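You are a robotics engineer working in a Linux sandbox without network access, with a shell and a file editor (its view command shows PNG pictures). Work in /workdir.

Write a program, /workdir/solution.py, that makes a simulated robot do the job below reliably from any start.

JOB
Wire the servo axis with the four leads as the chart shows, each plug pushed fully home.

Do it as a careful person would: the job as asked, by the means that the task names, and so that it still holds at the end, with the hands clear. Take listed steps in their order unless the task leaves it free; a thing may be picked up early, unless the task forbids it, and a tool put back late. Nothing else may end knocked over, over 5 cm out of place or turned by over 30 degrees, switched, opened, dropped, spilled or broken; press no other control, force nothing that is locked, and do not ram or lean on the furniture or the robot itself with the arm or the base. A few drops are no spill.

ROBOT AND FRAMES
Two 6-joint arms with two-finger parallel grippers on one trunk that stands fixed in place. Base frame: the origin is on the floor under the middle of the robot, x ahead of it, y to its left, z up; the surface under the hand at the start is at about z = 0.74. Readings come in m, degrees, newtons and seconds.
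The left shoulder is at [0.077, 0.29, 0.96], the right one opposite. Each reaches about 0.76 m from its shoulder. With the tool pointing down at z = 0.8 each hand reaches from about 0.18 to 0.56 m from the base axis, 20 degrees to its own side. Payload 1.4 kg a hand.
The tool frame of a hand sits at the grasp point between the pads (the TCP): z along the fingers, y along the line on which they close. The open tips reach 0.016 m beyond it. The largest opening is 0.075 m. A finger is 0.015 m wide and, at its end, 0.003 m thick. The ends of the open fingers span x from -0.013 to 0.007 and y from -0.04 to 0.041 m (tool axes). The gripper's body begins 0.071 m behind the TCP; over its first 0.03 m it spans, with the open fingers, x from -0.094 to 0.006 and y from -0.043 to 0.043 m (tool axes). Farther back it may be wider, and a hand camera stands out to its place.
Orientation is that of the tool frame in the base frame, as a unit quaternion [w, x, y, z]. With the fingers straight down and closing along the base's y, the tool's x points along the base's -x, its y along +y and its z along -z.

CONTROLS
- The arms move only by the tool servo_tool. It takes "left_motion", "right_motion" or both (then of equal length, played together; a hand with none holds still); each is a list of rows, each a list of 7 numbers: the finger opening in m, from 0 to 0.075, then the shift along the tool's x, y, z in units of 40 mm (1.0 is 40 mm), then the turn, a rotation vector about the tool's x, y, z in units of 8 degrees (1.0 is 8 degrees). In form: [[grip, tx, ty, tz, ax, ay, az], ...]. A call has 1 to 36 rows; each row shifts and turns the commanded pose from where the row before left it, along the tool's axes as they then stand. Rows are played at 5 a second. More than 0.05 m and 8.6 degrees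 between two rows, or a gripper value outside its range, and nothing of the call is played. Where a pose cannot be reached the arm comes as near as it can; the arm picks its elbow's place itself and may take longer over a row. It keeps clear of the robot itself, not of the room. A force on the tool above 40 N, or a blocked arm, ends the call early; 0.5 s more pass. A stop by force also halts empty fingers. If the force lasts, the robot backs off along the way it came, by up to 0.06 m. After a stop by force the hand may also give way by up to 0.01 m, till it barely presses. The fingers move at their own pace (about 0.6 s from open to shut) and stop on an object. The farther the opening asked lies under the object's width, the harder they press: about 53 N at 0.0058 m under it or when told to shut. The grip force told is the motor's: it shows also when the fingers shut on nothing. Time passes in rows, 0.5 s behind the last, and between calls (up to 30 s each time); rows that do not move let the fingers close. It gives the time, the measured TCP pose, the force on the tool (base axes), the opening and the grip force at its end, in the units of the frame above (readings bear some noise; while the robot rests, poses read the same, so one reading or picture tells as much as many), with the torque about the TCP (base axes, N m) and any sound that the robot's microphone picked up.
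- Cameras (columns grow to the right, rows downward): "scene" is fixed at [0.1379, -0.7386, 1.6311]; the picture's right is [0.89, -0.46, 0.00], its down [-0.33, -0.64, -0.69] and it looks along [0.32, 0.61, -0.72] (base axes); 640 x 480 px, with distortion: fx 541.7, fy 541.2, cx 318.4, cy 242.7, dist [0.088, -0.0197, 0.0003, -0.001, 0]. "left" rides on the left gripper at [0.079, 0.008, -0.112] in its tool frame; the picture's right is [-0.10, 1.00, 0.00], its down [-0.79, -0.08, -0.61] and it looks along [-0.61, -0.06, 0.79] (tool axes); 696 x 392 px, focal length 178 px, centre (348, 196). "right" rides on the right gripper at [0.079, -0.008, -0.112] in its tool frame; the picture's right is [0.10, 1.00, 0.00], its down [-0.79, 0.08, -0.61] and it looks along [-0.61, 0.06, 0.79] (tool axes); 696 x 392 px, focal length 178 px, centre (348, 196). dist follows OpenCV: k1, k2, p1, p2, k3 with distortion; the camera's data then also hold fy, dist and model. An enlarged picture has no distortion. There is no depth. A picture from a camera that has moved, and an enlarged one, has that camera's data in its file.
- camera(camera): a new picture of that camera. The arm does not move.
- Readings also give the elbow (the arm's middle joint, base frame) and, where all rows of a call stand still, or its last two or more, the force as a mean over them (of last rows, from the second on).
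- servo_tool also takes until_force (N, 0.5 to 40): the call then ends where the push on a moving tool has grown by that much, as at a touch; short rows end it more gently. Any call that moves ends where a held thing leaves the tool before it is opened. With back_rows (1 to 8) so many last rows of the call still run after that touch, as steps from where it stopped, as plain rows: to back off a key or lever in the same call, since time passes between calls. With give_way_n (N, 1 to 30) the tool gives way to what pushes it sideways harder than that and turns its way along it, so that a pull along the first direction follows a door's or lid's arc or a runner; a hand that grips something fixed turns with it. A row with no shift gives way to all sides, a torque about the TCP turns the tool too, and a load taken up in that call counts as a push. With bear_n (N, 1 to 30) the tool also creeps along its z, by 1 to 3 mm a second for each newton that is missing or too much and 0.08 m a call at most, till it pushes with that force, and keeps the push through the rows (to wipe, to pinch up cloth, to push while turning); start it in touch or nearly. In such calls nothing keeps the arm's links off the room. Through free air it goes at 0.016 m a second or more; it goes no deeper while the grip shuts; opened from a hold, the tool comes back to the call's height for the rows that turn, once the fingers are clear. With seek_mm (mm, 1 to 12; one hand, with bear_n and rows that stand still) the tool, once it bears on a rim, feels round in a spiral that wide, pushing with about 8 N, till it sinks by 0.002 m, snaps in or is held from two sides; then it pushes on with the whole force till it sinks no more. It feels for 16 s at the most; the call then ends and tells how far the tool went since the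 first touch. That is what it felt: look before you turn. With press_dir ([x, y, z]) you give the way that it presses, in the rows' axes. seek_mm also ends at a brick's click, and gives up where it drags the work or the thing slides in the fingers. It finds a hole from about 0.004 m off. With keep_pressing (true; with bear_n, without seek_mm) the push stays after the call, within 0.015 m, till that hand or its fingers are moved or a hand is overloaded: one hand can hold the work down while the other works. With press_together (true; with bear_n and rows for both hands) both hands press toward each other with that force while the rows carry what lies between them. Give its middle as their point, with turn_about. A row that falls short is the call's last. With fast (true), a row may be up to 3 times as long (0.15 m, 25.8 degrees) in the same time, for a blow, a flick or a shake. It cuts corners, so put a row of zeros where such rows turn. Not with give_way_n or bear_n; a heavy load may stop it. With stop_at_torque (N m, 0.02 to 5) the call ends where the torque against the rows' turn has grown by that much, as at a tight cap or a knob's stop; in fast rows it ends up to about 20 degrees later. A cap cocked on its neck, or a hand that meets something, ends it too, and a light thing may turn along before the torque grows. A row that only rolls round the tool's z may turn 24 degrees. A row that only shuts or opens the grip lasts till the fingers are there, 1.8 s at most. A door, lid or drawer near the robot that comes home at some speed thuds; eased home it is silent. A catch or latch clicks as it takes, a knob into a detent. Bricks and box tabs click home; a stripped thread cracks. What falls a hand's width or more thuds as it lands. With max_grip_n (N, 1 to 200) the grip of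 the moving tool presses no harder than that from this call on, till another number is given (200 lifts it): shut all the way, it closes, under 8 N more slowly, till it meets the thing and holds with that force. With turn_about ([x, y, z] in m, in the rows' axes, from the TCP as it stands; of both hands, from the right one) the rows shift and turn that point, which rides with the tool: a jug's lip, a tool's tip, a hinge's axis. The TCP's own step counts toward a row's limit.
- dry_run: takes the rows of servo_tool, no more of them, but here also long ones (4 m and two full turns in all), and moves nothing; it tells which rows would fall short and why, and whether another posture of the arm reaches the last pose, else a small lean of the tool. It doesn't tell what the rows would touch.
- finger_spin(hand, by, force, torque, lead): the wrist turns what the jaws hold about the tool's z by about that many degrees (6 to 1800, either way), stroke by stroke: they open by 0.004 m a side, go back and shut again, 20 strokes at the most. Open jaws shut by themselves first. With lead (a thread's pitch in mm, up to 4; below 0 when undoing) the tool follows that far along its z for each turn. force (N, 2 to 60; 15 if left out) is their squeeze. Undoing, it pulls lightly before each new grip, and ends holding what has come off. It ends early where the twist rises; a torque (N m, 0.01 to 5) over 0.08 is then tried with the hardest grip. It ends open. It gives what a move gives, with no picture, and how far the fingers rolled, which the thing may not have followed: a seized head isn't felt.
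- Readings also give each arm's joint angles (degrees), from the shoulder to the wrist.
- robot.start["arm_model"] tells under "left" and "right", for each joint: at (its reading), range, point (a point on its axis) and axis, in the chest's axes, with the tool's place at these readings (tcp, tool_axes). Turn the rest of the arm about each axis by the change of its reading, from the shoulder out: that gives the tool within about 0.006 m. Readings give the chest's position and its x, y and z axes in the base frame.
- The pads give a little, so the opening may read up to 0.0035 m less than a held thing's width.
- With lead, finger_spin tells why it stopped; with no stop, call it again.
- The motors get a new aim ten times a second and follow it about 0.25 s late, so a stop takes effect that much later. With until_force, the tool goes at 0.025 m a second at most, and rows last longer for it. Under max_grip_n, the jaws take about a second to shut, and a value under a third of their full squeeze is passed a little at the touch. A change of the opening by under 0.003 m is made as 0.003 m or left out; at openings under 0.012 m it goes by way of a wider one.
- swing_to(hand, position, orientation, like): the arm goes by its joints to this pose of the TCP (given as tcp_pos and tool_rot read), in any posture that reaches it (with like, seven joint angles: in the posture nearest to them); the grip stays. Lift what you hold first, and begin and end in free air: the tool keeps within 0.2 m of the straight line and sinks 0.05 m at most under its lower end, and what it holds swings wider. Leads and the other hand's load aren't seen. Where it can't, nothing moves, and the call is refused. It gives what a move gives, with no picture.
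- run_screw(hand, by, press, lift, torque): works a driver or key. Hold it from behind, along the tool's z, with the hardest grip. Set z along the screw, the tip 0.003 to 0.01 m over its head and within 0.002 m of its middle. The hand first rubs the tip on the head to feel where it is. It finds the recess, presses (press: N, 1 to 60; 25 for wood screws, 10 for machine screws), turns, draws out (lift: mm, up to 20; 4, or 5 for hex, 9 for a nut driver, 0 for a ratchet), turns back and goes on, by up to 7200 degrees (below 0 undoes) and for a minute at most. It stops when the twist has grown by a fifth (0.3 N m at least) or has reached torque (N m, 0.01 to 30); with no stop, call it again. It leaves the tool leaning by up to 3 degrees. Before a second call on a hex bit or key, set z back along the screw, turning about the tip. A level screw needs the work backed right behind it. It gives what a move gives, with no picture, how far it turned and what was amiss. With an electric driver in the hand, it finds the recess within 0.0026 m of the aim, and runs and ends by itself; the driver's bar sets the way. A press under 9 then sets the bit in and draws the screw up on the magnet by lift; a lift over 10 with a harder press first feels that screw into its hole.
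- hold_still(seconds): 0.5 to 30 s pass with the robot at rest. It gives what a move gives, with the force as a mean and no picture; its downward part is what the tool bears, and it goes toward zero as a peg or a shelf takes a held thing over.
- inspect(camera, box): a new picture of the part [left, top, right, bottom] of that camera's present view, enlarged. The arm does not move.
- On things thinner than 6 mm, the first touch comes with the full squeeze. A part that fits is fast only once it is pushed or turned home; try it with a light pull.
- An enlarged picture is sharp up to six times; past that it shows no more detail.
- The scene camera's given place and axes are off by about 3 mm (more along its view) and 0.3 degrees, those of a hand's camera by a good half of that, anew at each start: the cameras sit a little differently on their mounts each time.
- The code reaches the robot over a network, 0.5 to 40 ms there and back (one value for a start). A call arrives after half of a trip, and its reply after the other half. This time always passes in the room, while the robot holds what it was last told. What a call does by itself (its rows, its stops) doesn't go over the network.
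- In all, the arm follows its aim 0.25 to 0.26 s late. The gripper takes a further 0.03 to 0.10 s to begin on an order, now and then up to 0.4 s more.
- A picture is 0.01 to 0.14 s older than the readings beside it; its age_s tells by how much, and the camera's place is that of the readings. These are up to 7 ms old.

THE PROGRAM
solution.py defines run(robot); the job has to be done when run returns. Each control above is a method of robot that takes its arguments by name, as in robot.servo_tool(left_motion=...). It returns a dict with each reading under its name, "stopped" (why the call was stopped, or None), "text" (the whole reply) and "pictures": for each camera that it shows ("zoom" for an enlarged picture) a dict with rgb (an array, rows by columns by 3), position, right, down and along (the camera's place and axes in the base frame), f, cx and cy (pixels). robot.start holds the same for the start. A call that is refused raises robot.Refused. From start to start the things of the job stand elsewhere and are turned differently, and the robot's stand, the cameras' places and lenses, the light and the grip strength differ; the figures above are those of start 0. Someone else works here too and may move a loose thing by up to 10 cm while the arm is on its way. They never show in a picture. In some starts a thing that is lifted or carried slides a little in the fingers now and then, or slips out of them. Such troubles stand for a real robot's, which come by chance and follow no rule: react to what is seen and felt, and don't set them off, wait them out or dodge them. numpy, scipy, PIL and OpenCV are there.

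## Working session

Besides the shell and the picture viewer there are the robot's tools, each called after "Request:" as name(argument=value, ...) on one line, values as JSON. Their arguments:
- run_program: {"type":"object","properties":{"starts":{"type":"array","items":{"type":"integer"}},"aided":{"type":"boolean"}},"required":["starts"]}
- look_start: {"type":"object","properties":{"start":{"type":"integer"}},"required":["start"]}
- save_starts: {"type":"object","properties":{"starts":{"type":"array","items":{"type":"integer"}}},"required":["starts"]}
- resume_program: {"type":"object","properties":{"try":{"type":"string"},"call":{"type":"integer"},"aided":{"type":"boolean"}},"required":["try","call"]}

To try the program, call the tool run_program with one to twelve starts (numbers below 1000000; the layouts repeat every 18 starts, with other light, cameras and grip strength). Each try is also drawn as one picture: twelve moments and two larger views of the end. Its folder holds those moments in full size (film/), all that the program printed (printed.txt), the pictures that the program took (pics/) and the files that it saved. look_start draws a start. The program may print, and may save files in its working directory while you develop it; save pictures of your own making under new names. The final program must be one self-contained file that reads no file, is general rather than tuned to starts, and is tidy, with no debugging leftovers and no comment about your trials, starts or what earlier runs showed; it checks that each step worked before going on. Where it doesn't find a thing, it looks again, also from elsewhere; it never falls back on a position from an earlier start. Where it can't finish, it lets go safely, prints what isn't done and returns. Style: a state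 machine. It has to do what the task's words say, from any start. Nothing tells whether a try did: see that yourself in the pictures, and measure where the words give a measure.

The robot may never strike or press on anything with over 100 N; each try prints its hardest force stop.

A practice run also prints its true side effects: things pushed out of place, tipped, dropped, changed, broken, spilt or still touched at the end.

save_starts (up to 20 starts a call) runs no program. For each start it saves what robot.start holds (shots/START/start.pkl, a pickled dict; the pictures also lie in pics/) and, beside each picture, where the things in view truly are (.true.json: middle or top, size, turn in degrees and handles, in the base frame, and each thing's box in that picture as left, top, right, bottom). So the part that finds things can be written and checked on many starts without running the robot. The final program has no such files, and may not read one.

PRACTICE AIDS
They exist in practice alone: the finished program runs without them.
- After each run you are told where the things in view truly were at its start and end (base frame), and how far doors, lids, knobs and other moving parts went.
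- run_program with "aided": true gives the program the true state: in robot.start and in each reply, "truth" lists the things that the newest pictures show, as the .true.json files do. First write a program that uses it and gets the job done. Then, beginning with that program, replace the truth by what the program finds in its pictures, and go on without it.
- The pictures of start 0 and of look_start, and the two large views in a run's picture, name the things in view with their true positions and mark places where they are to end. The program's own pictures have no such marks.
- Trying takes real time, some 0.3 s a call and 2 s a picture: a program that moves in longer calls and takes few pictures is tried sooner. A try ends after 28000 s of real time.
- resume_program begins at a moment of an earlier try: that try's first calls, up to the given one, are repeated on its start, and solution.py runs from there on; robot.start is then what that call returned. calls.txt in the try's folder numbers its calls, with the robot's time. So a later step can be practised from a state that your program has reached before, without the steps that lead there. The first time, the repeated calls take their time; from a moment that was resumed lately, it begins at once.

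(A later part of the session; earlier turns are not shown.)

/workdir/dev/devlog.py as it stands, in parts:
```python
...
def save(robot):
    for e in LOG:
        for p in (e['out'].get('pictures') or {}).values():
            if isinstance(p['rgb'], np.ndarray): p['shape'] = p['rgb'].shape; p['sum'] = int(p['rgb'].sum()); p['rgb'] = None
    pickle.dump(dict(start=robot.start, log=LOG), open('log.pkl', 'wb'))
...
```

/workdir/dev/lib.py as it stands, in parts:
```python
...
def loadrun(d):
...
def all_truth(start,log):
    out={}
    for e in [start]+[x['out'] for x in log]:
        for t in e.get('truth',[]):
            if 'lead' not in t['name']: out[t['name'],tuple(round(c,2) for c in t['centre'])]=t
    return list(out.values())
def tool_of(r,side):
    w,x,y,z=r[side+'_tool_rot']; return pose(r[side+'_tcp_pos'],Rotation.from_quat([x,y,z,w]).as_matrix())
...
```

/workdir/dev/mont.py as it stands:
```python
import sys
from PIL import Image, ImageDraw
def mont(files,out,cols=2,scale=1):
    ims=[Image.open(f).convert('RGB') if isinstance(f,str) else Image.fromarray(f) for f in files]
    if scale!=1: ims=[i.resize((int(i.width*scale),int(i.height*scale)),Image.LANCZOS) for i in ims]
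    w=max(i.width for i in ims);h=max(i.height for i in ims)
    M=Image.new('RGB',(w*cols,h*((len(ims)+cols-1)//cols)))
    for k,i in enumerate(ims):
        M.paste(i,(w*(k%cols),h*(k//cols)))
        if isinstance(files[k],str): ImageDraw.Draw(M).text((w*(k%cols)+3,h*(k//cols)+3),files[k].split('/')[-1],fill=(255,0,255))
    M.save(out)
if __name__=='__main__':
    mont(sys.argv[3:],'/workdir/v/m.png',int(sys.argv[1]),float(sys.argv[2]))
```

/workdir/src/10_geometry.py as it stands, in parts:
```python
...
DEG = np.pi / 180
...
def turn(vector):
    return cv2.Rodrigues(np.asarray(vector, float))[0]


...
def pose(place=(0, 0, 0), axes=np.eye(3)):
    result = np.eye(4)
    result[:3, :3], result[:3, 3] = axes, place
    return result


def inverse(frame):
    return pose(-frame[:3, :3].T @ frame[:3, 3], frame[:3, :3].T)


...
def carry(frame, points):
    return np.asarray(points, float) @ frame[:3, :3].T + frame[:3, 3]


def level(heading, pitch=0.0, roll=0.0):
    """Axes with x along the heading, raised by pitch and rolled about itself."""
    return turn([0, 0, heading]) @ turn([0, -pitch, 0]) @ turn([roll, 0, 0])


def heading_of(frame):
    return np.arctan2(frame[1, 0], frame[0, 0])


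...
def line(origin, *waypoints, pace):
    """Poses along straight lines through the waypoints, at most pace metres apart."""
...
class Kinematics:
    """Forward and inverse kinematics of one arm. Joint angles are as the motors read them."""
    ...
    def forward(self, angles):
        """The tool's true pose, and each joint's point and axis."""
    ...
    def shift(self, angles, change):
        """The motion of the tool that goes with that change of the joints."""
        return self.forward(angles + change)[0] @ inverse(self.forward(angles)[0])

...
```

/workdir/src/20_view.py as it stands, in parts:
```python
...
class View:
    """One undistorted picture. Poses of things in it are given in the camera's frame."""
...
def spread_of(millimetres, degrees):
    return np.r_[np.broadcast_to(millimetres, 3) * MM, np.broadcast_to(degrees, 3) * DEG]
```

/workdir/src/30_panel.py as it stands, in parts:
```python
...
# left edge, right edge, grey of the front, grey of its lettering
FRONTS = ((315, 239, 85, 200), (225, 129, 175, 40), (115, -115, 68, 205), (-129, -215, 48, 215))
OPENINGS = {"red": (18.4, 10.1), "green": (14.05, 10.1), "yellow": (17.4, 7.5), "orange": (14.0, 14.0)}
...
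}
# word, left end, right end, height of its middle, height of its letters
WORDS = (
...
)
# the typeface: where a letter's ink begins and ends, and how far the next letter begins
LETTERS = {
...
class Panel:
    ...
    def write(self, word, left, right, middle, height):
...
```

```bash
cd /workdir && cat > dev/t_model.py <<'E'
exec(open('/workdir/dev/lib.py').read())
def load(d):
    s,log=loadrun(d); chest=pose(s["chest position"], np.array(s["chest axes"]).T)
    K={a:Kinematics(s['arm_model'][a],chest) for a in('left','right')}
    M={a:inverse(tool_of(s,a))@View(s['pictures'][a]).camera for a in K}
    S=[];prev={a:None for a in K}
    for i,e in enumerate(log):
        if 'seen' in e and e['seen'] is not None:
            a=e['side'];r=e['readings'];q=np.radians(r[a+'_joint angles'])[K[a].used]
            seen,pts=e['seen'];mid=pose(pts.mean(0))
            d=np.zeros(6) if prev[a] is None else np.sign(q-prev[a]); prev[a]=q
            S.append((a,q,tool_of(r,a),mid,seen@mid,d,len(pts)))
    return s,log,K,M,S
def grav(k,q):
    # gravity torque from point masses at links (kg)
    T,p,ax=k.forward(q)
    ms=[((p[1]+p[2])/2,1.4,2),((p[2]+p[3])/2,1.0,3),(p[4],.45,4),(p[5],.4,5),(carry(T,[-.044,0,-.08]),.7,6)]
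    tau=np.zeros(6)
    for c,m,n in ms:
        tau[:n]+=np.sum(ax[:n]*np.cross(c-p[:n],[0,0,-9.81*m]),axis=1)
    return tau
def fit(K,M,S,terms,verbose=True):
    sides=sorted({x[0] for x in S})
    sizes=dict(off=6,mount=6,sag=6,back=6,gain=6,base=6,sin=12,tcp=3,sgn=6)
    prior=dict(off=np.full(6,2.5*DEG),mount=spread_of(1.8,.2),sag=np.array([1,1,1,3,3,3])*.3*DEG,back=np.full(6,.5*DEG),gain=np.full(6,.02),base=spread_of(3,1),sin=np.full(12,1*DEG),tcp=np.full(3,.003),sgn=np.full(6,.5*DEG))
    n=sum(sizes[t] for t in terms);G=[grav(K[x[0]],x[1]) for x in S]
    def unpack(u,i):
        v=u[3+i*n:3+(i+1)*n];o={};j=0
        for t in terms:o[t]=v[j:j+sizes[t]];j+=sizes[t]
        return o
    def res(u):
        P=pose([u[0],u[1],.785],level(u[2]));out=[];U={a:unpack(u,i) for i,a in enumerate(sides)}
        for (a,q,read,mid,seen,d,c),g in zip(S,G):
            o=U[a];k=K[a];dq=o['off'].copy()
            if 'sag' in o:dq+=o['sag']*g
            if 'sgn' in o:dq+=o['sgn']*np.tanh(g/.1)
            if 'back' in o:dq+=o['back']*d
            if 'gain' in o:dq+=o['gain']*(q-k.zero)
            if 'sin' in o:dq+=o['sin'][:6]*np.sin(q)+o['sin'][6:]*np.cos(q)
            T=k.shift(q,dq)@read
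            if 'base' in o:
                c0=pose(k.points[0]);T=c0@pose(o['base'][:3],turn(o['base'][3:]))@inverse(c0)@T
            e=inverse(P@mid)@T@M[a]@pose(o['mount'][:3],turn(o['mount'][3:]))@seen
            out.append(np.r_[e[:3,3],cv2.Rodrigues(e[:3,:3])[0].ravel()]/spread_of(1,.35))
        pr=np.concatenate([prior[t] for t in terms]*len(sides))
        return np.r_[np.concatenate(out),u[3:]/pr]
    a,q,read,mid,seen,d,c=S[0];f=read@M[a]@seen@inverse(mid)
    u=np.r_[f[:2,3],heading_of(f),np.zeros(n*len(sides))]
    r=least_squares(res,u,x_scale=.01,loss='soft_l1',f_scale=2,max_nfev=15)
    m=r.fun[:6*len(S)].reshape(-1,6)*[1,1,1,.35,.35,.35]
    print(terms,'rms',np.sqrt((m**2).mean(0)),'panel',r.x[:2]*1000,(r.x[2]/DEG).round(2))
    if verbose:
        for i,a in enumerate(sides):
            print('   ',a,{t:(v/DEG if t not in('mount','base','gain','tcp') else v*1000).round(2).tolist() for t,v in unpack(r.x,i).items()})
    return r.x,m
if __name__=='__main__':
    s,log,K,M,S=load(sys.argv[1]);print(len(S))
    print([(t['name'],t['centre'],t['yaw']) for t in all_truth(s,log) if 'plug' not in t['name']])
    for terms in (['off','mount'],['off','mount','sag'],['off','mount','gain'],['off','mount','back'],['off','mount','base'],['off','mount','sgn']):
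        fit(K,M,S,terms)
E
time python3 dev/t_model.py runs/018_start4
```

```text
62
[('wiring chart', [0.76, -0.012, 0.873], -77.0)]
['off', 'mount'] rms [1.45 1.8  1.5  0.31 0.26 0.27] panel [471.58 -89.76] -1.09
    left {'off': [0.5, 0.43, -0.42, 0.53, 0.66, 4.96], 'mount': [-0.29, 1.5, -5.43, 1.64, -2.35, -2.24]}
    right {'off': [-1.19, 1.12, -1.04, 3.65, 1.62, -1.14], 'mount': [0.44, 2.12, -4.83, -4.75, 1.36, 0.59]}
['off', 'mount', 'sag'] rms [1.34 1.92 1.32 0.3  0.23 0.27] panel [472.13 -88.91] -1.0
    left {'off': [0.4, -0.06, -0.23, 0.44, 0.65, 4.95], 'mount': [-0.32, 0.87, -4.59, 1.13, -2.09, -2.06], 'sag': [-0.0, 0.03, -0.02, 0.27, 0.2, -0.0]}
    right {'off': [-1.11, 0.99, -1.08, 3.81, 1.62, -1.14], 'mount': [0.46, 0.52, -3.07, -6.22, 1.78, 0.89], 'sag': [0.0, 0.01, -0.08, 0.57, 0.34, 0.0]}
['off', 'mount', 'gain'] rms [1.16 1.15 0.94 0.25 0.33 0.33] panel [468.02 -88.64] -0.97
    left {'off': [-0.41, -0.73, 0.22, 1.01, 0.67, 5.01], 'mount': [-0.3, 0.3, -4.72, 3.48, -1.92, -1.95], 'gain': [16.21, 22.52, 11.18, 6.08, 7.81, 2.86]}
    right {'off': [-0.92, 0.23, -1.04, 4.3, 1.53, -1.01], 'mount': [0.51, -0.34, -2.93, -5.3, -0.06, -0.51], 'gain': [10.49, 18.08, 11.3, -1.8, -0.79, 0.73]}
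['off', 'mount', 'back'] rms [1.35 1.75 1.33 0.31 0.26 0.29] panel [471.78 -90.07] -1.1
    left {'off': [0.53, 0.45, -0.53, 0.6, 0.66, 4.96], 'mount': [-0.15, 1.28, -5.27, 2.22, -1.96, -2.08], 'back': [0.03, 0.06, 0.1, 0.0, 0.07, 0.04]}
    right {'off': [-1.26, 1.12, -1.22, 3.86, 1.59, -1.18], 'mount': [0.33, 1.5, -4.49, -5.12, 1.57, 0.79], 'back': [0.07, -0.03, 0.0, -0.12, 0.03, -0.04]}
['off', 'mount', 'base'] rms [1.12 1.67 1.05 0.26 0.17 0.13] panel [469.36 -91.75] -1.22
    left {'off': [0.73, 0.48, -0.18, 0.34, 0.31, 6.41], 'mount': [1.45, 1.56, -4.65, 4.72, -10.0, 11.26], 'base': [0.93, 3.53, -0.52, 6.82, -11.3, -8.04]}
    right {'off': [-0.59, 0.63, -0.93, 3.82, 1.43, -0.89], 'mount': [0.78, 2.23, -4.12, -2.74, 0.89, -0.23], 'base': [-1.19, -3.96, -1.35, -6.37, -2.09, -6.75]}
['off', 'mount', 'sgn'] rms [1.38 1.83 1.5  0.31 0.24 0.27] panel [471.71 -89.54] -1.06
    left {'off': [0.47, 0.39, -0.38, 0.54, 0.65, 4.97], 'mount': [-0.32, 1.44, -5.35, 1.42, -2.33, -2.26], 'sgn': [-0.0, 0.02, -0.02, 0.01, 0.03, -0.01]}
    right {'off': [-1.15, 1.09, -1.05, 3.33, 1.61, -1.14], 'mount': [0.33, 2.02, -4.62, -4.88, 1.12, 0.48], 'sgn': [-0.0, 0.04, -0.04, 0.36, -0.02, 0.0]}
real	0m33.795s
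user	0m40.531s
sys	0m0.064s
```

```bash
cd /workdir && python3 - <<'E'
import re
s=open('dev/t_model.py').read()
s=s.replace("tcp=3,sgn=6)","tcp=3,sgn=6,scale=1,link=3)").replace("sgn=np.full(6,.5*DEG))","sgn=np.full(6,.5*DEG),scale=np.full(1,.03),link=np.full(3,.004))")
s=s.replace("            e=inverse(P@mid)@T","""            if 'scale' in o:
                seen=seen.copy();seen[:3,3]*=1+o['scale'];mid=mid.copy();mid[:3,3]*=1+o['scale']
            if 'link' in o:
                _,p,ax=k.forward(q);T=T.copy()
                for j,(A,B) in enumerate(((1,2),(2,3),(3,5))):T[:3,3]+=o['link'][j]*(p[B]-p[A])/np.linalg.norm(p[B]-p[A])
            e=inverse(P@mid)@T""").replace("'gain','tcp')","'gain','tcp','scale','link')")
s=re.sub(r"for terms in \(.*\):","for terms in [['off','mount']+a.split(',') for a in sys.argv[2:]]:",s)
open('dev/t_model.py','w').write(s)
E
(python3 dev/t_model.py runs/018_start4 scale scale,back link scale,base,back,sag > /tmp/a.txt &  python3 dev/t_model.py runs/018_start0 scale scale,back link > /tmp/b.txt; wait); cat /tmp/a.txt /tmp/b.txt; cat shots/0/*/*scene.true.json shots/0/*scene.true.json 2>/dev/null | head -c 3000; ls shots/0
```

```text
62
[('wiring chart', [0.76, -0.012, 0.873], -77.0)]
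['off', 'mount', 'scale'] rms [0.98 1.1  1.06 0.29 0.34 0.19] panel [466.51 -90.3 ] -1.25
    left {'off': [0.96, 0.28, -0.18, 0.51, 0.56, 5.19], 'mount': [-0.55, -0.29, -1.98, 0.56, -0.68, -0.89], 'scale': [-17.28]}
    right {'off': [-1.06, 0.82, -0.4, 3.55, 1.48, -0.92], 'mount': [0.24, 0.99, -2.75, -7.49, 0.02, -0.28], 'scale': [-15.89]}
['off', 'mount', 'scale', 'back'] rms [0.95 0.94 1.03 0.28 0.32 0.2 ] panel [466.5  -89.53] -1.14
    left {'off': [0.97, 0.24, -0.11, 0.5, 0.62, 5.29], 'mount': [-0.51, -0.44, -1.51, 1.18, -0.29, -0.57], 'scale': [-19.68], 'back': [-0.07, 0.05, 0.0, -0.05, 0.04, 0.05]}
    right {'off': [-0.94, 0.86, -0.53, 3.63, 1.5, -0.93], 'mount': [0.29, 0.59, -2.1, -7.62, -0.03, -0.36], 'scale': [-17.72], 'back': [-0.08, -0.03, -0.06, -0.11, -0.02, 0.04]}
['off', 'mount', 'link'] rms [1.46 1.56 1.19 0.29 0.3  0.33] panel [473.29 -88.87] -1.05
    left {'off': [0.32, 0.58, -0.53, 0.56, 0.68, 4.83], 'mount': [-0.21, -0.44, -4.01, 1.36, -2.21, -3.6], 'link': [1.66, 0.53, -1.59]}
    right {'off': [-1.18, 1.07, -0.91, 3.7, 1.56, -1.11], 'mount': [0.07, -0.48, -2.71, -6.03, 1.16, 0.69], 'link': [2.15, 3.19, -2.63]}
['off', 'mount', 'scale', 'base', 'back', 'sag'] rms [0.48 0.5  0.25 0.08 0.11 0.1 ] panel [465.01 -88.73] -0.98
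    left {'off': [1.16, 0.61, 0.04, 0.18, 0.3, 5.86], 'mount': [-0.4, -0.5, 0.78, 3.29, 0.95, 0.52], 'scale': [-23.03], 'base': [-0.29, 2.03, -1.35, -0.07, -22.76, -2.34], 'back': [-0.11, -0.03, -0.01, -0.01, -0.03, -0.03], 'sag': [0.0, 0.03, 0.03, 0.25, 0.67, -0.0]}
    right {'off': [-0.42, 0.4, -1.02, 4.13, 1.4, -0.68], 'mount': [0.62, 0.91, 0.36, -5.46, -0.63, -1.02], 'scale': [-21.75], 'base': [0.37, -2.05, -5.27, 0.39, -12.61, -1.0], 'back': [-0.09, -0.03, -0.01, -0.03, -0.04, -0.01], 'sag': [-0.0, 0.04, 0.05, 0.37, 0.69, 0.0]}
29
[('wiring chart', [0.761, -0.155, 0.873], -90.0)]
['off', 'mount', 'scale'] rms [0.73 1.42 0.67 0.21 0.3  0.21] panel [483.89 -83.84] -0.42
    left {'off': [0.32, 0.32, -0.26, -1.96, 1.34, 0.64], 'mount': [-1.11, 0.95, -2.0, 2.64, -0.75, -0.05], 'scale': [-11.13]}
    right {'off': [-0.3, 0.03, 0.06, -1.88, 1.05, -0.57], 'mount': [-0.95, 1.12, -2.45, -0.07, 1.94, 2.07], 'scale': [-18.36]}
['off', 'mount', 'scale', 'back'] rms [0.64 1.02 0.63 0.21 0.28 0.19] panel [483.75 -82.5 ] -0.28
    left {'off': [0.31, 0.75, -0.54, -1.93, 1.51, 0.81], 'mount': [-0.88, 0.1, -1.71, 1.58, -1.51, -0.77], 'scale': [-16.67], 'back': [-0.17, -0.01, -0.05, -0.14, -0.01, 0.06]}
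    right {'off': [-0.14, 0.09, -0.17, -1.74, 1.06, -0.53], 'mount': [-1.07, 0.69, -2.36, 0.41, 1.75, 2.01], 'scale': [-17.68], 'back': [-0.11, 0.02, 0.0, -0.08, 0.02, -0.04]}
['off', 'mount', 'link'] rms [1.01 1.33 0.65 0.22 0.26 0.23] panel [490.64 -81.75] -0.08
    left {'off': [-0.02, 0.63, -0.49, -2.01, 1.63, 0.73], 'mount': [-1.23, 0.94, -2.34, 1.6, -1.36, -0.48], 'link': [-0.3, -0.77, -1.98]}
    right {'off': [-0.37, 0.48, -0.31, -1.97, 1.28, -0.92], 'mount': [-1.72, -2.29, 0.16, 0.86, 2.96, 3.24], 'link': [3.13, 3.02, -8.14]}
{"time_s": 0.0, "things": [{"name": "red power lead", "centre": [0.58, 0.233, 0.754], "corners": [[0.526, 0.252, 0.754], [0.522, 0.242, 0.748], [0.609, 0.195, 0.765], [0.629, 0.227, 0.761]], "top_z": 0.774, "box": [309, 171, 316, 184]}, {"name": "green network lead", "centre": [0.396, 0.279, 0.743], "corners": [[0.369, 0.363, 0.747], [0.356, 0.241, 0.742], [0.417, 0.228, 0.742], [0.457, 0.343, 0.747]], "top_z": 0.747, "box": [198, 177, 212, 210]}, {"name": "green plug", "centre": [0.375, 0.391, 0.747], "size": [0.015, 0.015, 0.041], "yaw": -13.0, "tilt": 90, "foot_top_z": [0.74, 0.755], "box": [195, 173, 202, 178]}, {"name": "green plug", "centre": [0.463, 0.371, 0.747], "size": [0.015, 0.015, 0.041], "yaw": -13.0, "tilt": 90, "foot_top_z": [0.74, 0.755]}, {"name": "yellow encoder lead", "centre": [0.437, -0.272, 0.744], "corners": [[0.453, -0.217, 0.742], [0.41, -0.219, 0.742], [0.404, -0.322, 0.747], [0.473, -0.355, 0.747]], "top_z": 0.747, "box": [318, 332, 385, 385]}, {"name": "yellow plug", "centre": [0.4, -0.351, 0.747], "size": [0.026, 0.015, 0.041], "yaw": 171.0, "tilt": 90, "foot_top_z": [0.74, 0.755], "box": [337, 384, 357, 412]}, {"name": "yellow plug", "centre": [0.468, -0.384, 0.747], "size": [0.026, 0.015, 0.041], "yaw": 171.0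, "tilt": 90, "foot_top_z": [0.74, 0.755], "box": [380, 383, 400, 412]}, {"name": "orange motor lead", "centre": [0.659, -0.407, 0.745], "corners": [[0.649, -0.35, 0.743], [0.615, -0.353, 0.743], [0.691, -0.5, 0.75], [0.695, -0.495, 0.75]], "top_z": 0.75, "box": [446, 344, 537, 399]}, {"name": "orange plug", "centre": [0.601, -0.471, 0.75], "size": [0.02, 0.02, 0.046], "yaw": 143.0, "tilt": 90, "foot_top_z": [0.74, 0.76], "box": [477, 389, 490, 423]}, {"name": "orange plug", "centre": [0.673, -0.525, 0.75], "size": [0.02, 0.02, 0.046], "yaw": 143.0, "tilt": 90, "foot_top_z": [0.74, 0.76], "box": [530, 398, 546, 431]}]}pics
start.pkl
```

```bash
cd /workdir && cat > /tmp/t.py <<'E'
exec(open('/workdir/dev/lib.py').read())
s,log=loadrun('runs/016_start0')
for e in log[-3:]:
    print(e['name'],e['args'],[ (t['name'],t['centre'],t.get('yaw'),t.get('tilt')) for t in e['out'].get('truth',[]) if 'plug' in t['name']], e.get('pic',{}).get('file'))
p=s['pictures']['scene'];print({k:v for k,v in p.items() if k!='rgb'})
p=s['pictures']['left'];print({k:v for k,v in p.items() if k!='rgb'})
for i in (0,4,9):
    s=pickle.load(open(f'shots/{i}/start.pkl','rb'));print(s['pictures']['left']['f'],s['pictures']['right']['f'],s['pictures']['scene']['f'])
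im=Image.open('shots/0/pics/000_scene.png').convert('RGB');im.resize((1280,960),Image.BICUBIC).save('v/a.png')
E
python3 /tmp/t.py; head -c 1500 dev/cal7.py
```

```text
servo_tool {'right_motion': [[0.034, -0.04984163242728046, 0.008622327078605316, -0.23763258389899178, 0.0, 0.0, 0.0], [0.034, -0.04984163242728323, 0.008622327078606357, -0.23763258389899178, 0.0, 0.0, 0.0], [0.034, -0.04984163242728046, 0.008622327078605663, -0.23763258389899178, 0.0, 0.0, 0.0], [0.034, -0.04984163242728046, 0.008622327078605663, -0.2376325838989904, 0.0, 0.0, 0.0], [0.034, -0.04984163242728046, 0.008622327078605316, -0.23763258389899317, 0.0, 0.0, 0.0], [0.034, -0.04984163242728046, 0.008622327078605663, -0.2376325838989904, 0.0, 0.0, 0.0], [0.034, 0.0, 0.0, 0.0, 0.0, 0.0, 0.0]]} [('green plug', [0.375, 0.391, 0.747], -13.0, 90), ('green plug', [0.463, 0.371, 0.747], -13.0, 90), ('yellow plug', [0.462, -0.122, 0.785], -90.0, 90), ('yellow plug', [0.458, -0.186, 0.747], -158.0, 90), ('orange plug', [0.601, -0.471, 0.75], 143.0, 90), ('orange plug', [0.673, -0.525, 0.75], 143.0, 90)] None
inspect {'camera': 'right', 'box': [230, 116, 462, 247]} [('green plug', [0.375, 0.391, 0.747], -13.0, 90), ('green plug', [0.463, 0.371, 0.747], -13.0, 90), ('yellow plug', [0.462, -0.122, 0.785], -90.0, 90), ('yellow plug', [0.458, -0.186, 0.747], -158.0, 90), ('orange plug', [0.601, -0.471, 0.75], 143.0, 90), ('orange plug', [0.673, -0.525, 0.75], 143.0, 90)] runs/016_start0/pics/058_zoom.png
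inspect {'camera': 'scene', 'box': [260, 230, 393, 330]} [('green plug', [0.375, 0.391, 0.747], -13.0, 90), ('green plug', [0.463, 0.371, 0.747], -13.0, 90), ('yellow plug', [0.462, -0.122, 0.785], -90.0, 90), ('yellow plug', [0.458, -0.186, 0.747], -158.0, 90), ('orange plug', [0.601, -0.471, 0.75], 143.0, 90), ('orange plug', [0.673, -0.525, 0.75], 143.0, 90)] runs/016_start0/pics/059_zoom.png
{'position': array([ 0.14, -0.74,  1.63]), 'right': array([ 0.89, -0.46,  0.  ]), 'down': array([-0.33, -0.64, -0.69]), 'along': array([ 0.32,  0.61, -0.72]), 'f': 541.7, 'cx': 318.4, 'cy': 242.7, 'fy': 541.2, 'dist': array([ 0.09, -0.02,  0.  , -0.  ,  0.  ]), 'model': 'radial', 'age_s': 0.026}
{'position': array([0.23, 0.14, 1.11]), 'right': array([0.1, 1. , 0. ]), 'down': array([ 0.79, -0.08,  0.61]), 'along': array([ 0.61, -0.06, -0.79]), 'f': 177.8, 'cx': 348.0, 'cy': 196.0, 'age_s': 0.046}
177.8 177.8 541.7
177.8 177.8 523.0
177.8 177.8 635.0
import numpy as np,cv2
from PIL import Image,ImageFont,ImageDraw
ROW=np.load('dev/row.npy')
LABELS=[("OUT",288.5,265.3,21.65,7.8),("PC",206.6,192.3,21.65,7.8),("NET",165.4,143.2,21.65,7.8),("24",99.3,87.1,21.65,7.8),("V",83.8,76.6,21.65,7.8),("IN",49,39,21.65,7.8),("OUT",11.5,-11.8,21.65,7.8),("ENC",-32.6,-55.4,21.65,7.8),("MOTOR",-69.5,-106.5,21.6,7.2),("ENC",-137.3,-159.9,21.6,7.8),("MOTOR",-175.1,-212.2,21.55,7.2),
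("POWER",310,279.1,-29.3,5.9),("SUPPLY",276,243.7,-29.2,5.8),("CONTROLLER",219.6,134.5,-29.35,8.4),("AXIS",47.2,9.2,-29.4,11.6),("DRIVE",2.8,-46.7,-29.4,11.6),("SERVO",-132.5,-167.7,-29.3,7.1),("MOTOR",-171.6,-208.9,-29.3,7.1)]
def render(sw,sp):
    T=np.zeros_like(ROW);font=ImageFont.load_default(100)
    for w,l,r,z,h in LABELS:
        im=Image.new('L',(1200,160));d=ImageDraw.Draw(im);x=20
        for ch in w:
            d.text((x,20),ch,255,font,stroke_width=sw);x+=font.getlength(ch)+sp
        a=np.array(im.crop(im.getbbox()),'f')/255
        x0,x1,y0,y1=[int(round(v*10)) for v in(325-l,325-r,45-z-h/2-.1,45-z+h/2+.1)]
        T[y0:y1,x0:x1]=cv2.resize(a,(x1-x0,y1-y0),interpolation=cv2.INTER_AREA)
    return T
Rb=cv2.GaussianBlur(ROW,(0,0),3)
for sw in (3,4):
  for sp in (0,3,6,9,12):
    T=cv2.GaussianBlur(render(sw,sp),(0,0),3);E=[]
    for w,l,r,z,h in LABELS:
        for y in np.linspace(l-4,r+4,len(w)):
            x=int((325-y)*10);v=int((45-z)*10)
            s=cv2.matchTemplate(Rb[v-80:v+80,max(x-80,0):x+80],T[v-60:v+60,max(x-80,0)+20:x+60],cv2.TM_
```

View /workdir/v/a.png

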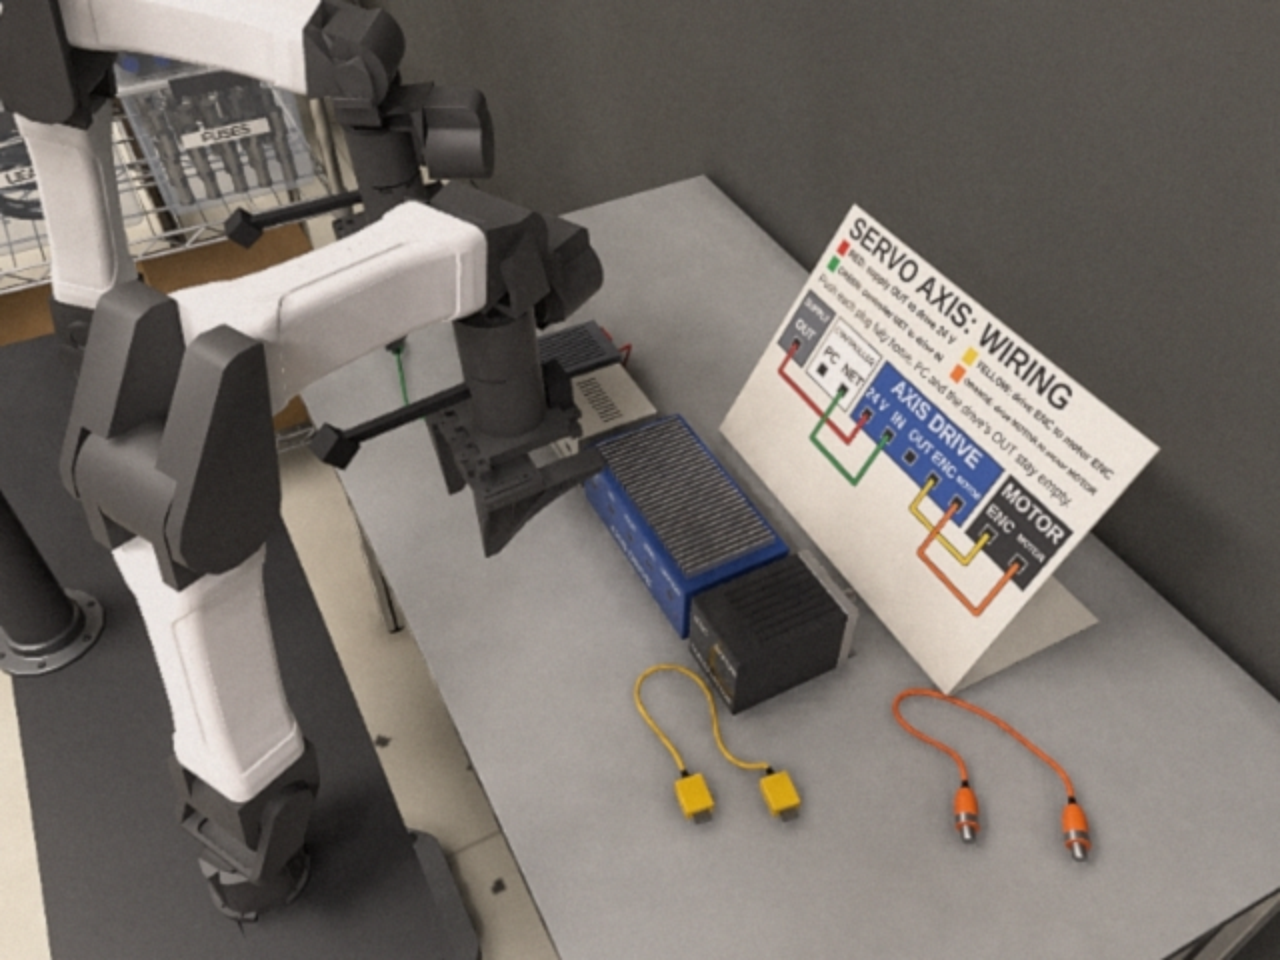

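```bash
cd /workdir && cat > /tmp/t.py <<'E'
exec(open('/workdir/dev/lib.py').read())
ims=[]
for i in (1,3,5,7,10,12):
    s=pickle.load(open(f'shots/{i}/start.pkl','rb'));p=s['pictures']['scene']
    R=np.c_[p['right'],p['down'],p['along']]
    ys,xs=np.meshgrid(np.arange(.40,-.42,-.0005),np.arange(.62,.44,-.0005))
    P=np.stack([xs,ys,0*xs+.82],-1).reshape(-1,3)
    u=cv2.projectPoints((P-p['position'])@R,np.zeros(3),np.zeros(3),np.array([[p['f'],0,p['cx']-.5],[0,p['fy'],p['cy']-.5],[0,0,1]]),np.array(p['dist']))[0].reshape(*xs.shape,2).astype('f')
    im=cv2.remap(p['rgb'],u[...,0],u[...,1],cv2.INTER_CUBIC)
    im=(255*(im/255.)**.7).astype(np.uint8)
    for y in range(-400,401,20):
        x=int((400-y)*2);cv2.line(im,(x,330),(x,345 if y%100 else 360),(255,255,0),1)
        if y%100==0: cv2.putText(im,str(y),(x-15,325),0,.5,(255,255,0))
    ims.append(im[100:])
Image.fromarray(np.vstack(ims)).save('v/a.png')
E
python3 /tmp/t.py
```

```text
(no output)
```

View /workdir/v/a.png

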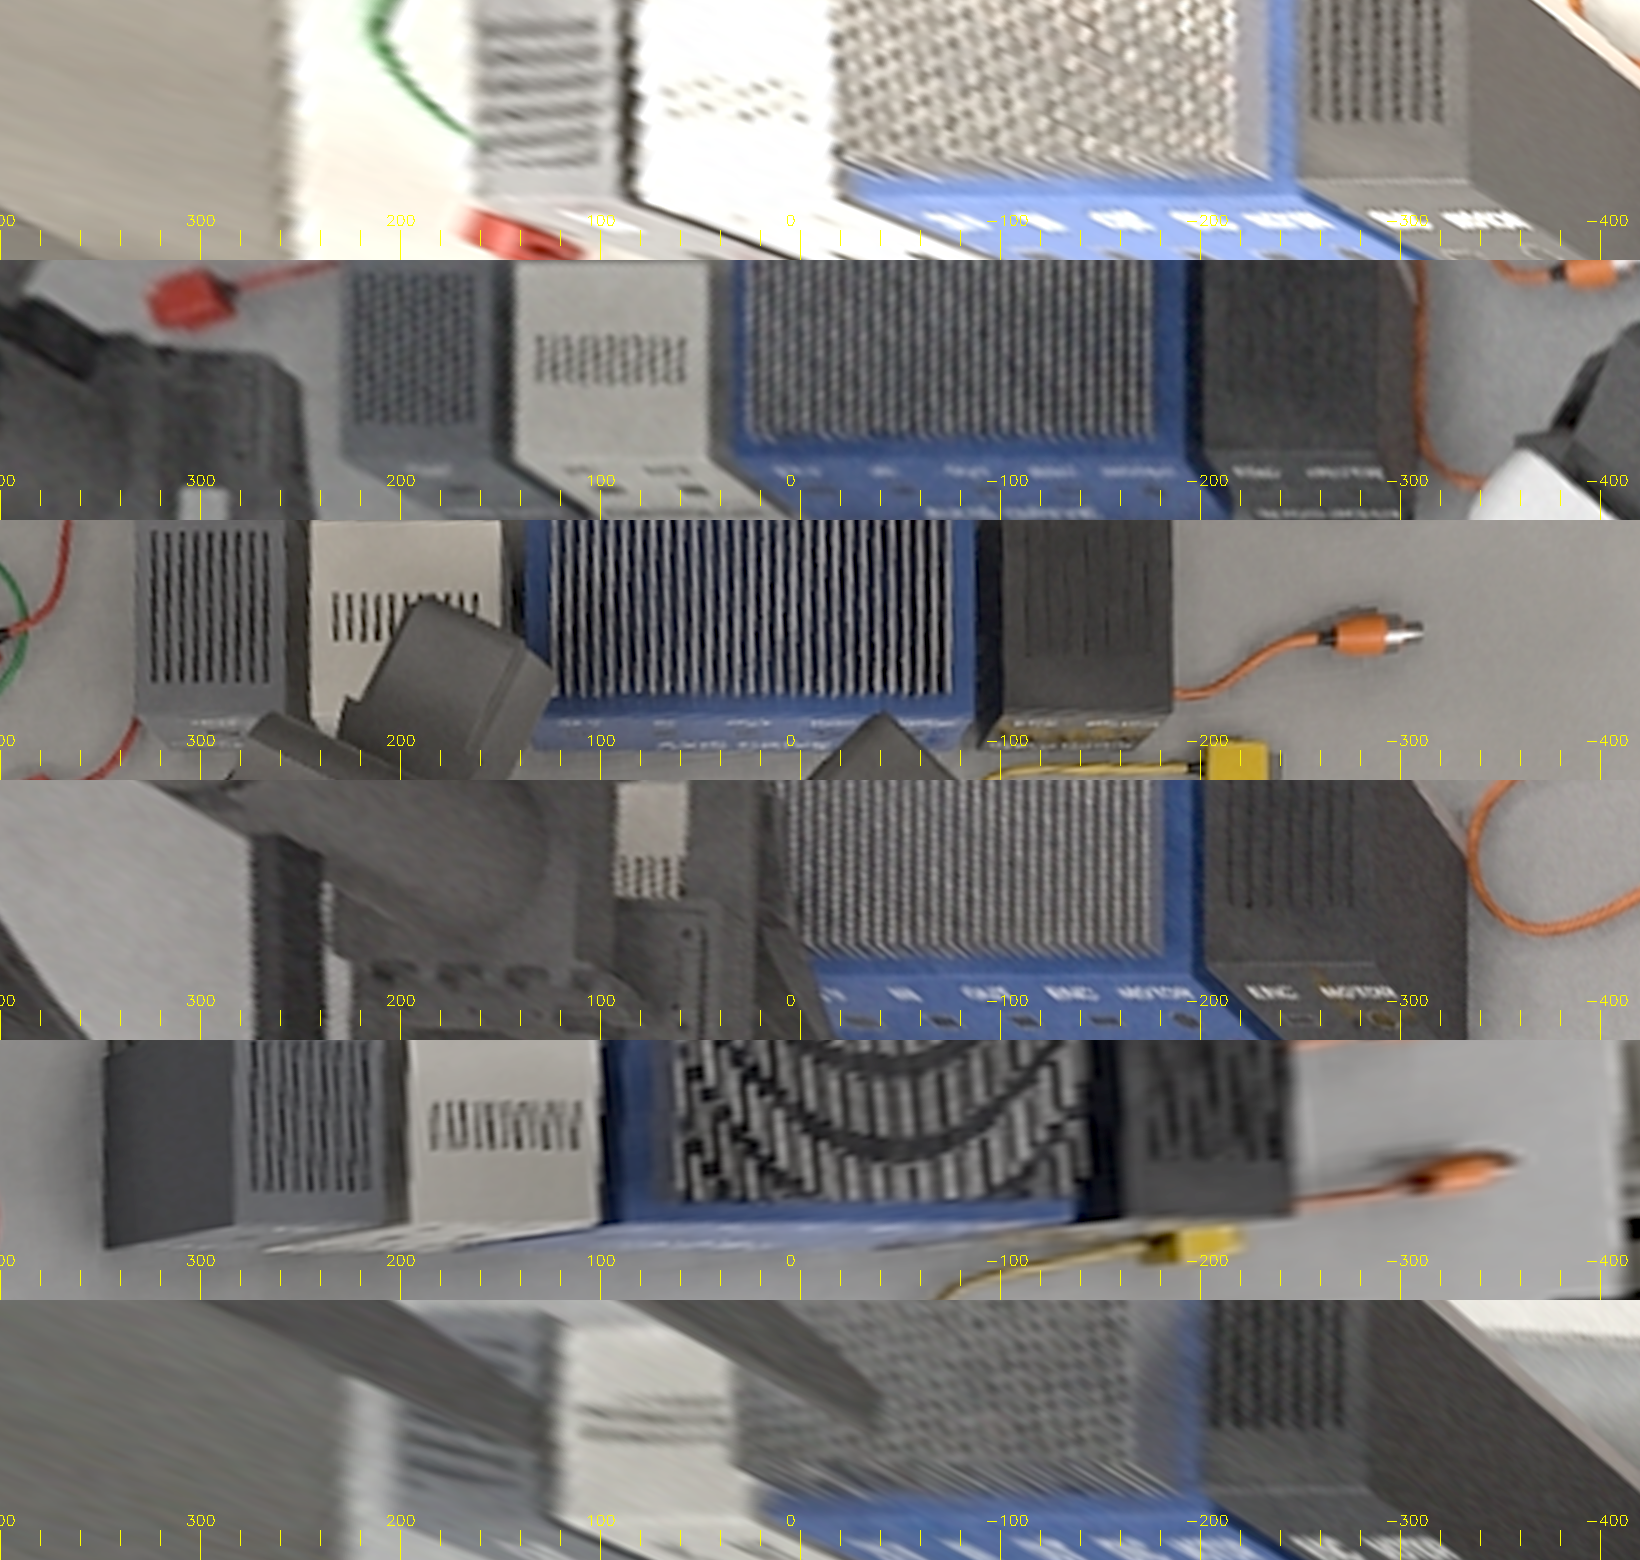

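```bash
cd /workdir && python3 - <<'E'
s=open('dev/t_model.py').read()
s=s.replace("seen,pts=e['seen'];mid=pose(pts.mean(0))","seen,pts=e['seen'];seen=seen.copy();seen[:3,3]*=.9774;mid=pose(pts.mean(0)*.9774)")
s=s.replace("scale=1,link=3)","scale=1,link=3,pitch=1,ppitch=1,pz=1)").replace("link=np.full(3,.004))","link=np.full(3,.004),pitch=np.full(1,DEG),ppitch=np.full(1,DEG),pz=np.full(1,.003))")
s=s.replace("            if 'scale' in o:","""            if 'pitch' in o:
                c0=pose(k.points[0]);T=c0@pose([0,0,0],turn([0,o['pitch'][0],0]))@inverse(c0)@T
            if 'ppitch' in o: seen=seen@pose([0,0,0],turn([0,o['ppitch'][0],0]))
            if 'pz' in o: T=pose([0,0,o['pz'][0]])@T
            if 'scale' in o:""").replace("'scale','link')","'scale','link','pz')")
open('dev/t_model.py','w').write(s)
E
export OMP_NUM_THREADS=1; (python3 dev/t_model.py runs/018_start4 sag back base sag,back sag,back,pitch  > /tmp/a.txt &  python3 dev/t_model.py runs/018_start4 sag,back,ppitch sag,back,pz sag,back,base sag,sgn,back,base > /tmp/b.txt; wait); cat /tmp/a.txt /tmp/b.txt
```

```text
62
[('wiring chart', [0.76, -0.012, 0.873], -77.0)]
['off', 'mount', 'sag'] rms [0.74 1.01 0.7  0.24 0.31 0.17] panel [463.33 -89.72] -1.26
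    left {'off': [1.18, -0.96, 0.15, 0.27, 0.58, 5.32], 'mount': [-0.77, -1.33, -0.26, 0.11, -0.31, 0.65], 'sag': [0.0, 0.08, 0.06, 0.28, 0.13, -0.0]}
    right {'off': [-0.79, -0.47, -0.19, 3.46, 1.49, -0.75], 'mount': [0.68, -0.57, 0.17, -9.28, -1.39, -0.18], 'sag': [-0.0, 0.07, 0.06, 0.42, 0.63, 0.0]}
['off', 'mount', 'back'] rms [0.96 1.   1.02 0.28 0.34 0.19] panel [465.24 -89.97] -1.21
    left {'off': [1.11, 0.21, -0.06, 0.48, 0.61, 5.32], 'mount': [-0.63, -0.71, -0.97, 0.98, 0.27, -0.7], 'back': [-0.08, 0.05, -0.01, -0.06, 0.03, 0.04]}
    right {'off': [-0.92, 0.78, -0.3, 3.54, 1.47, -0.87], 'mount': [0.24, 0.44, -1.47, -8.37, -0.43, -0.63], 'back': [-0.11, -0.03, -0.09, -0.12, -0.04, 0.06]}
['off', 'mount', 'base'] rms [0.65 0.9  0.51 0.15 0.17 0.13] panel [464.43 -89.89] -1.14
    left {'off': [1.16, 1.07, 0.03, 0.29, 0.24, 5.76], 'mount': [-0.2, 0.32, -0.53, 4.98, 0.23, -0.72], 'base': [-0.24, 1.71, -1.84, 1.51, -22.93, -3.17]}
    right {'off': [-0.6, 0.69, -0.54, 4.1, 1.27, -0.69], 'mount': [0.28, 2.54, -1.65, -3.75, -0.67, -0.84], 'base': [0.24, -1.71, -6.47, -2.89, -12.6, -1.66]}
['off', 'mount', 'sag', 'back'] rms [0.7  0.84 0.71 0.23 0.29 0.16] panel [464.05 -89.47] -1.19
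    left {'off': [1.16, -0.88, 0.03, 0.29, 0.61, 5.19], 'mount': [-1.17, -1.2, -0.24, 0.38, 2.37, -1.44], 'sag': [-0.0, 0.08, 0.06, 0.26, 0.16, 0.0], 'back': [-0.08, -0.02, 0.02, -0.01, 0.0, 0.01]}
    right {'off': [-0.74, -0.29, -0.46, 3.47, 1.52, -0.79], 'mount': [0.57, -0.31, 0.11, -8.76, -1.45, -0.01], 'sag': [-0.0, 0.06, 0.09, 0.34, 0.59, 0.0], 'back': [-0.09, -0.07, -0.05, -0.05, -0.02, 0.03]}
['off', 'mount', 'sag', 'back', 'pitch'] rms [0.73 0.67 0.41 0.1  0.15 0.13] panel [464.7  -89.41] -1.16
    left {'off': [1.13, 0.35, 0.18, 0.16, 0.32, 5.35], 'mount': [-0.72, -1.21, 0.65, 1.92, 1.91, -3.78], 'sag': [0.0, 0.04, 0.04, 0.24, 0.83, 0.0], 'back': [-0.07, -0.02, -0.02, -0.02, -0.01, 0.02], 'pitch': [-1.14]}
    right {'off': [-0.74, 0.4, -0.37, 3.34, 1.44, -0.71], 'mount': [0.29, -0.35, 0.98, -6.98, -0.78, -0.41], 'sag': [-0.0, 0.04, 0.07, 0.42, 0.93, 0.0], 'back': [-0.07, -0.06, -0.05, -0.04, -0.03, -0.0], 'pitch': [-0.6]}
62
[('wiring chart', [0.76, -0.012, 0.873], -77.0)]
['off', 'mount', 'sag', 'back', 'ppitch'] rms [0.61 0.65 0.47 0.1  0.17 0.13] panel [462.33 -88.05] -1.02
    left {'off': [1.06, -0.42, -0.03, 0.76, 0.4, 7.64], 'mount': [4.21, 1.71, -1.79, 4.18, -21.99, 28.03], 'sag': [0.0, 0.07, 0.04, 0.1, 0.23, 0.0], 'back': [-0.07, -0.01, 0.01, -0.02, 0.01, -0.02], 'ppitch': [-0.94]}
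    right {'off': [-0.56, 0.24, -0.68, 4.23, 1.39, -0.76], 'mount': [0.61, 0.89, 0.59, -6.03, -1.8, 1.39], 'sag': [0.0, 0.05, -0.0, 0.46, 0.98, 0.0], 'back': [-0.07, -0.02, -0.01, -0.03, -0.03, -0.02], 'ppitch': [-0.85]}
['off', 'mount', 'sag', 'back', 'pz'] rms [0.65 0.8  0.68 0.23 0.28 0.16] panel [464.04 -89.28] -1.18
    left {'off': [1.15, -0.97, 0.02, 0.35, 0.61, 5.05], 'mount': [-1.5, -0.72, -0.53, 0.73, 4.05, -3.32], 'sag': [-0.0, 0.08, 0.07, 0.23, 0.11, 0.0], 'back': [-0.08, -0.02, 0.01, -0.01, 0.01, 0.01], 'pz': [-1.01]}
    right {'off': [-0.76, -0.69, -0.41, 4.1, 1.51, -0.75], 'mount': [0.64, 0.68, -0.65, -8.05, -0.64, -0.87], 'sag': [-0.0, 0.08, -0.0, 0.4, 0.34, 0.0], 'back': [-0.09, -0.04, -0.03, -0.05, -0.02, 0.01], 'pz': [-4.8]}
['off', 'mount', 'sag', 'back', 'base'] rms [0.53 0.53 0.27 0.08 0.12 0.1 ] panel [463.92 -92.  ] -1.47
    left {'off': [0.93, 0.39, 0.07, 0.23, 0.28, 5.17], 'mount': [-1.56, -0.33, 0.51, 3.43, 6.5, -7.69], 'sag': [0.0, 0.03, 0.03, 0.22, 0.52, 0.0], 'back': [-0.1, -0.03, -0.02, -0.01, -0.03, -0.04], 'base': [1.71, 1.65, -1.62, 1.17, -20.09, -12.92]}
    right {'off': [-0.53, 0.18, -0.39, 4.03, 1.38, -0.61], 'mount': [0.52, 0.88, 0.36, -5.5, -0.6, -1.63], 'sag': [-0.0, 0.05, -0.04, 0.47, 0.67, 0.0], 'back': [-0.09, -0.02, -0.02, -0.02, -0.04, -0.01], 'base': [-1.84, -1.78, -5.38, -0.01, -12.25, -7.22]}
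['off', 'mount', 'sag', 'sgn', 'back', 'base'] rms [0.51 0.56 0.24 0.08 0.12 0.1 ] panel [463.89 -91.9 ] -1.48
    left {'off': [0.91, 0.31, 0.09, 0.15, 0.27, 5.26], 'mount': [-1.23, -0.52, 0.64, 3.31, 4.61, -5.85], 'sag': [0.0, 0.03, 0.02, 0.22, 0.2, 0.0], 'sgn': [0.0, 0.16, 0.05, 0.05, 0.14, 0.01], 'back': [-0.09, -0.02, -0.02, -0.01, -0.01, -0.03], 'base': [1.59, 1.48, -1.34, 0.18, -20.96, -12.34]}
    right {'off': [-0.52, 0.17, -0.2, 3.65, 1.4, -0.59], 'mount': [0.45, 0.96, 0.3, -5.84, -0.84, -1.74], 'sag': [0.0, 0.04, -0.03, 0.39, 0.39, 0.0], 'sgn': [-0.0, 0.07, -0.12, 0.29, 0.09, 0.0], 'back': [-0.09, -0.03, -0.0, 0.01, -0.02, 0.01], 'base': [-1.76, -1.66, -4.64, 0.0, -11.82, -7.01]}
```

```bash
cd /workdir && python3 - <<'E'
import re
s=open('src/30_panel.py').read()
k=518/530
def f1(v): return f"{round(float(v)*k,2):g}" if True else v
a=s.index('FRONTS = ');b=s.index('# the typeface')
new='''FRONTS = ((308, 234, 85, 200), (220, 126, 175, 40), (112, -112, 68, 205), (-126, -210, 48, 215))
OPENINGS = {"red": (18.0, 9.9), "green": (13.7, 9.9), "yellow": (17.0, 7.3), "orange": (13.7, 13.7)}
SOCKETS = {
    "supply OUT": (271, "red"),
    "controller PC": (195, "green"),
    "controller NET": (151, "green"),
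    "drive 24 V": (86, "red"),
    "drive IN": (43, "green"),
    "drive OUT": (0, "green"),
    "drive ENC": (-43, "yellow"),
    "drive MOTOR": (-86, "orange"),
    "motor ENC": (-146, "yellow"),
    "motor MOTOR": (-190, "orange"),
}
'''
old=s[a:b]
w=old[old.index('# word, left'):]
w=re.sub(r'(?<=, )(-?\d+\.?\d*)(?=[,)])',lambda m:f"{round(float(m.group(1))*k,1):g}",w)
s=s[:a]+new+w+s[b:]
open('src/30_panel.py','w').write(s)
print(w)
print([round(v*k,2) for v in (277.3,199.5,154.5,88,44,-149.5,-194.5)])
E
ls runs/016_start0/film
```

```text
# word, left end, right end, height of its middle, height of its letters
WORDS = (
    ("OUT", 282.3, 259.4, 21.2, 7.7), ("PC", 201.9, 187.9, 21.2, 7.7), ("NET", 161.7, 139.9, 21.2, 7.7),
    ("24 V", 97.4, 74.7, 21.2, 7.7), ("IN", 47.9, 38.2, 21.1, 7.7), ("OUT", 11.3, -11.6, 21.2, 7.7),
    ("ENC", -32, -54.2, 21.2, 7.7), ("MOTOR", -68.2, -104.3, 21.1, 7),
    ("ENC", -135, -157.3, 21.2, 7.7), ("MOTOR", -172.2, -208.3, 21.1, 7),
    ("POWER", 303.5, 273, -28.6, 5.8), ("SUPPLY", 270.2, 238.2, -28.7, 5.8),
    ("CONTROLLER", 214.7, 131.3, -28.7, 8.3), ("AXIS", 46.3, 9, -28.8, 11.4),
    ("DRIVE", 2.7, -45.7, -28.8, 11.4), ("SERVO", -130.2, -165, -28.8, 7),
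    ("MOTOR", -168.9, -205.6, -28.8, 7),
)

[271.02, 194.98, 151.0, 86.01, 43.0, -146.12, -190.1]
00_0s.png
01_9s.png
02_14s.png
03_14s.png
04_21s.png
05_27s.png
06_33s.png
07_40s.png
08_47s.png
09_47s.png
10_53s.png
11_57s.png
```

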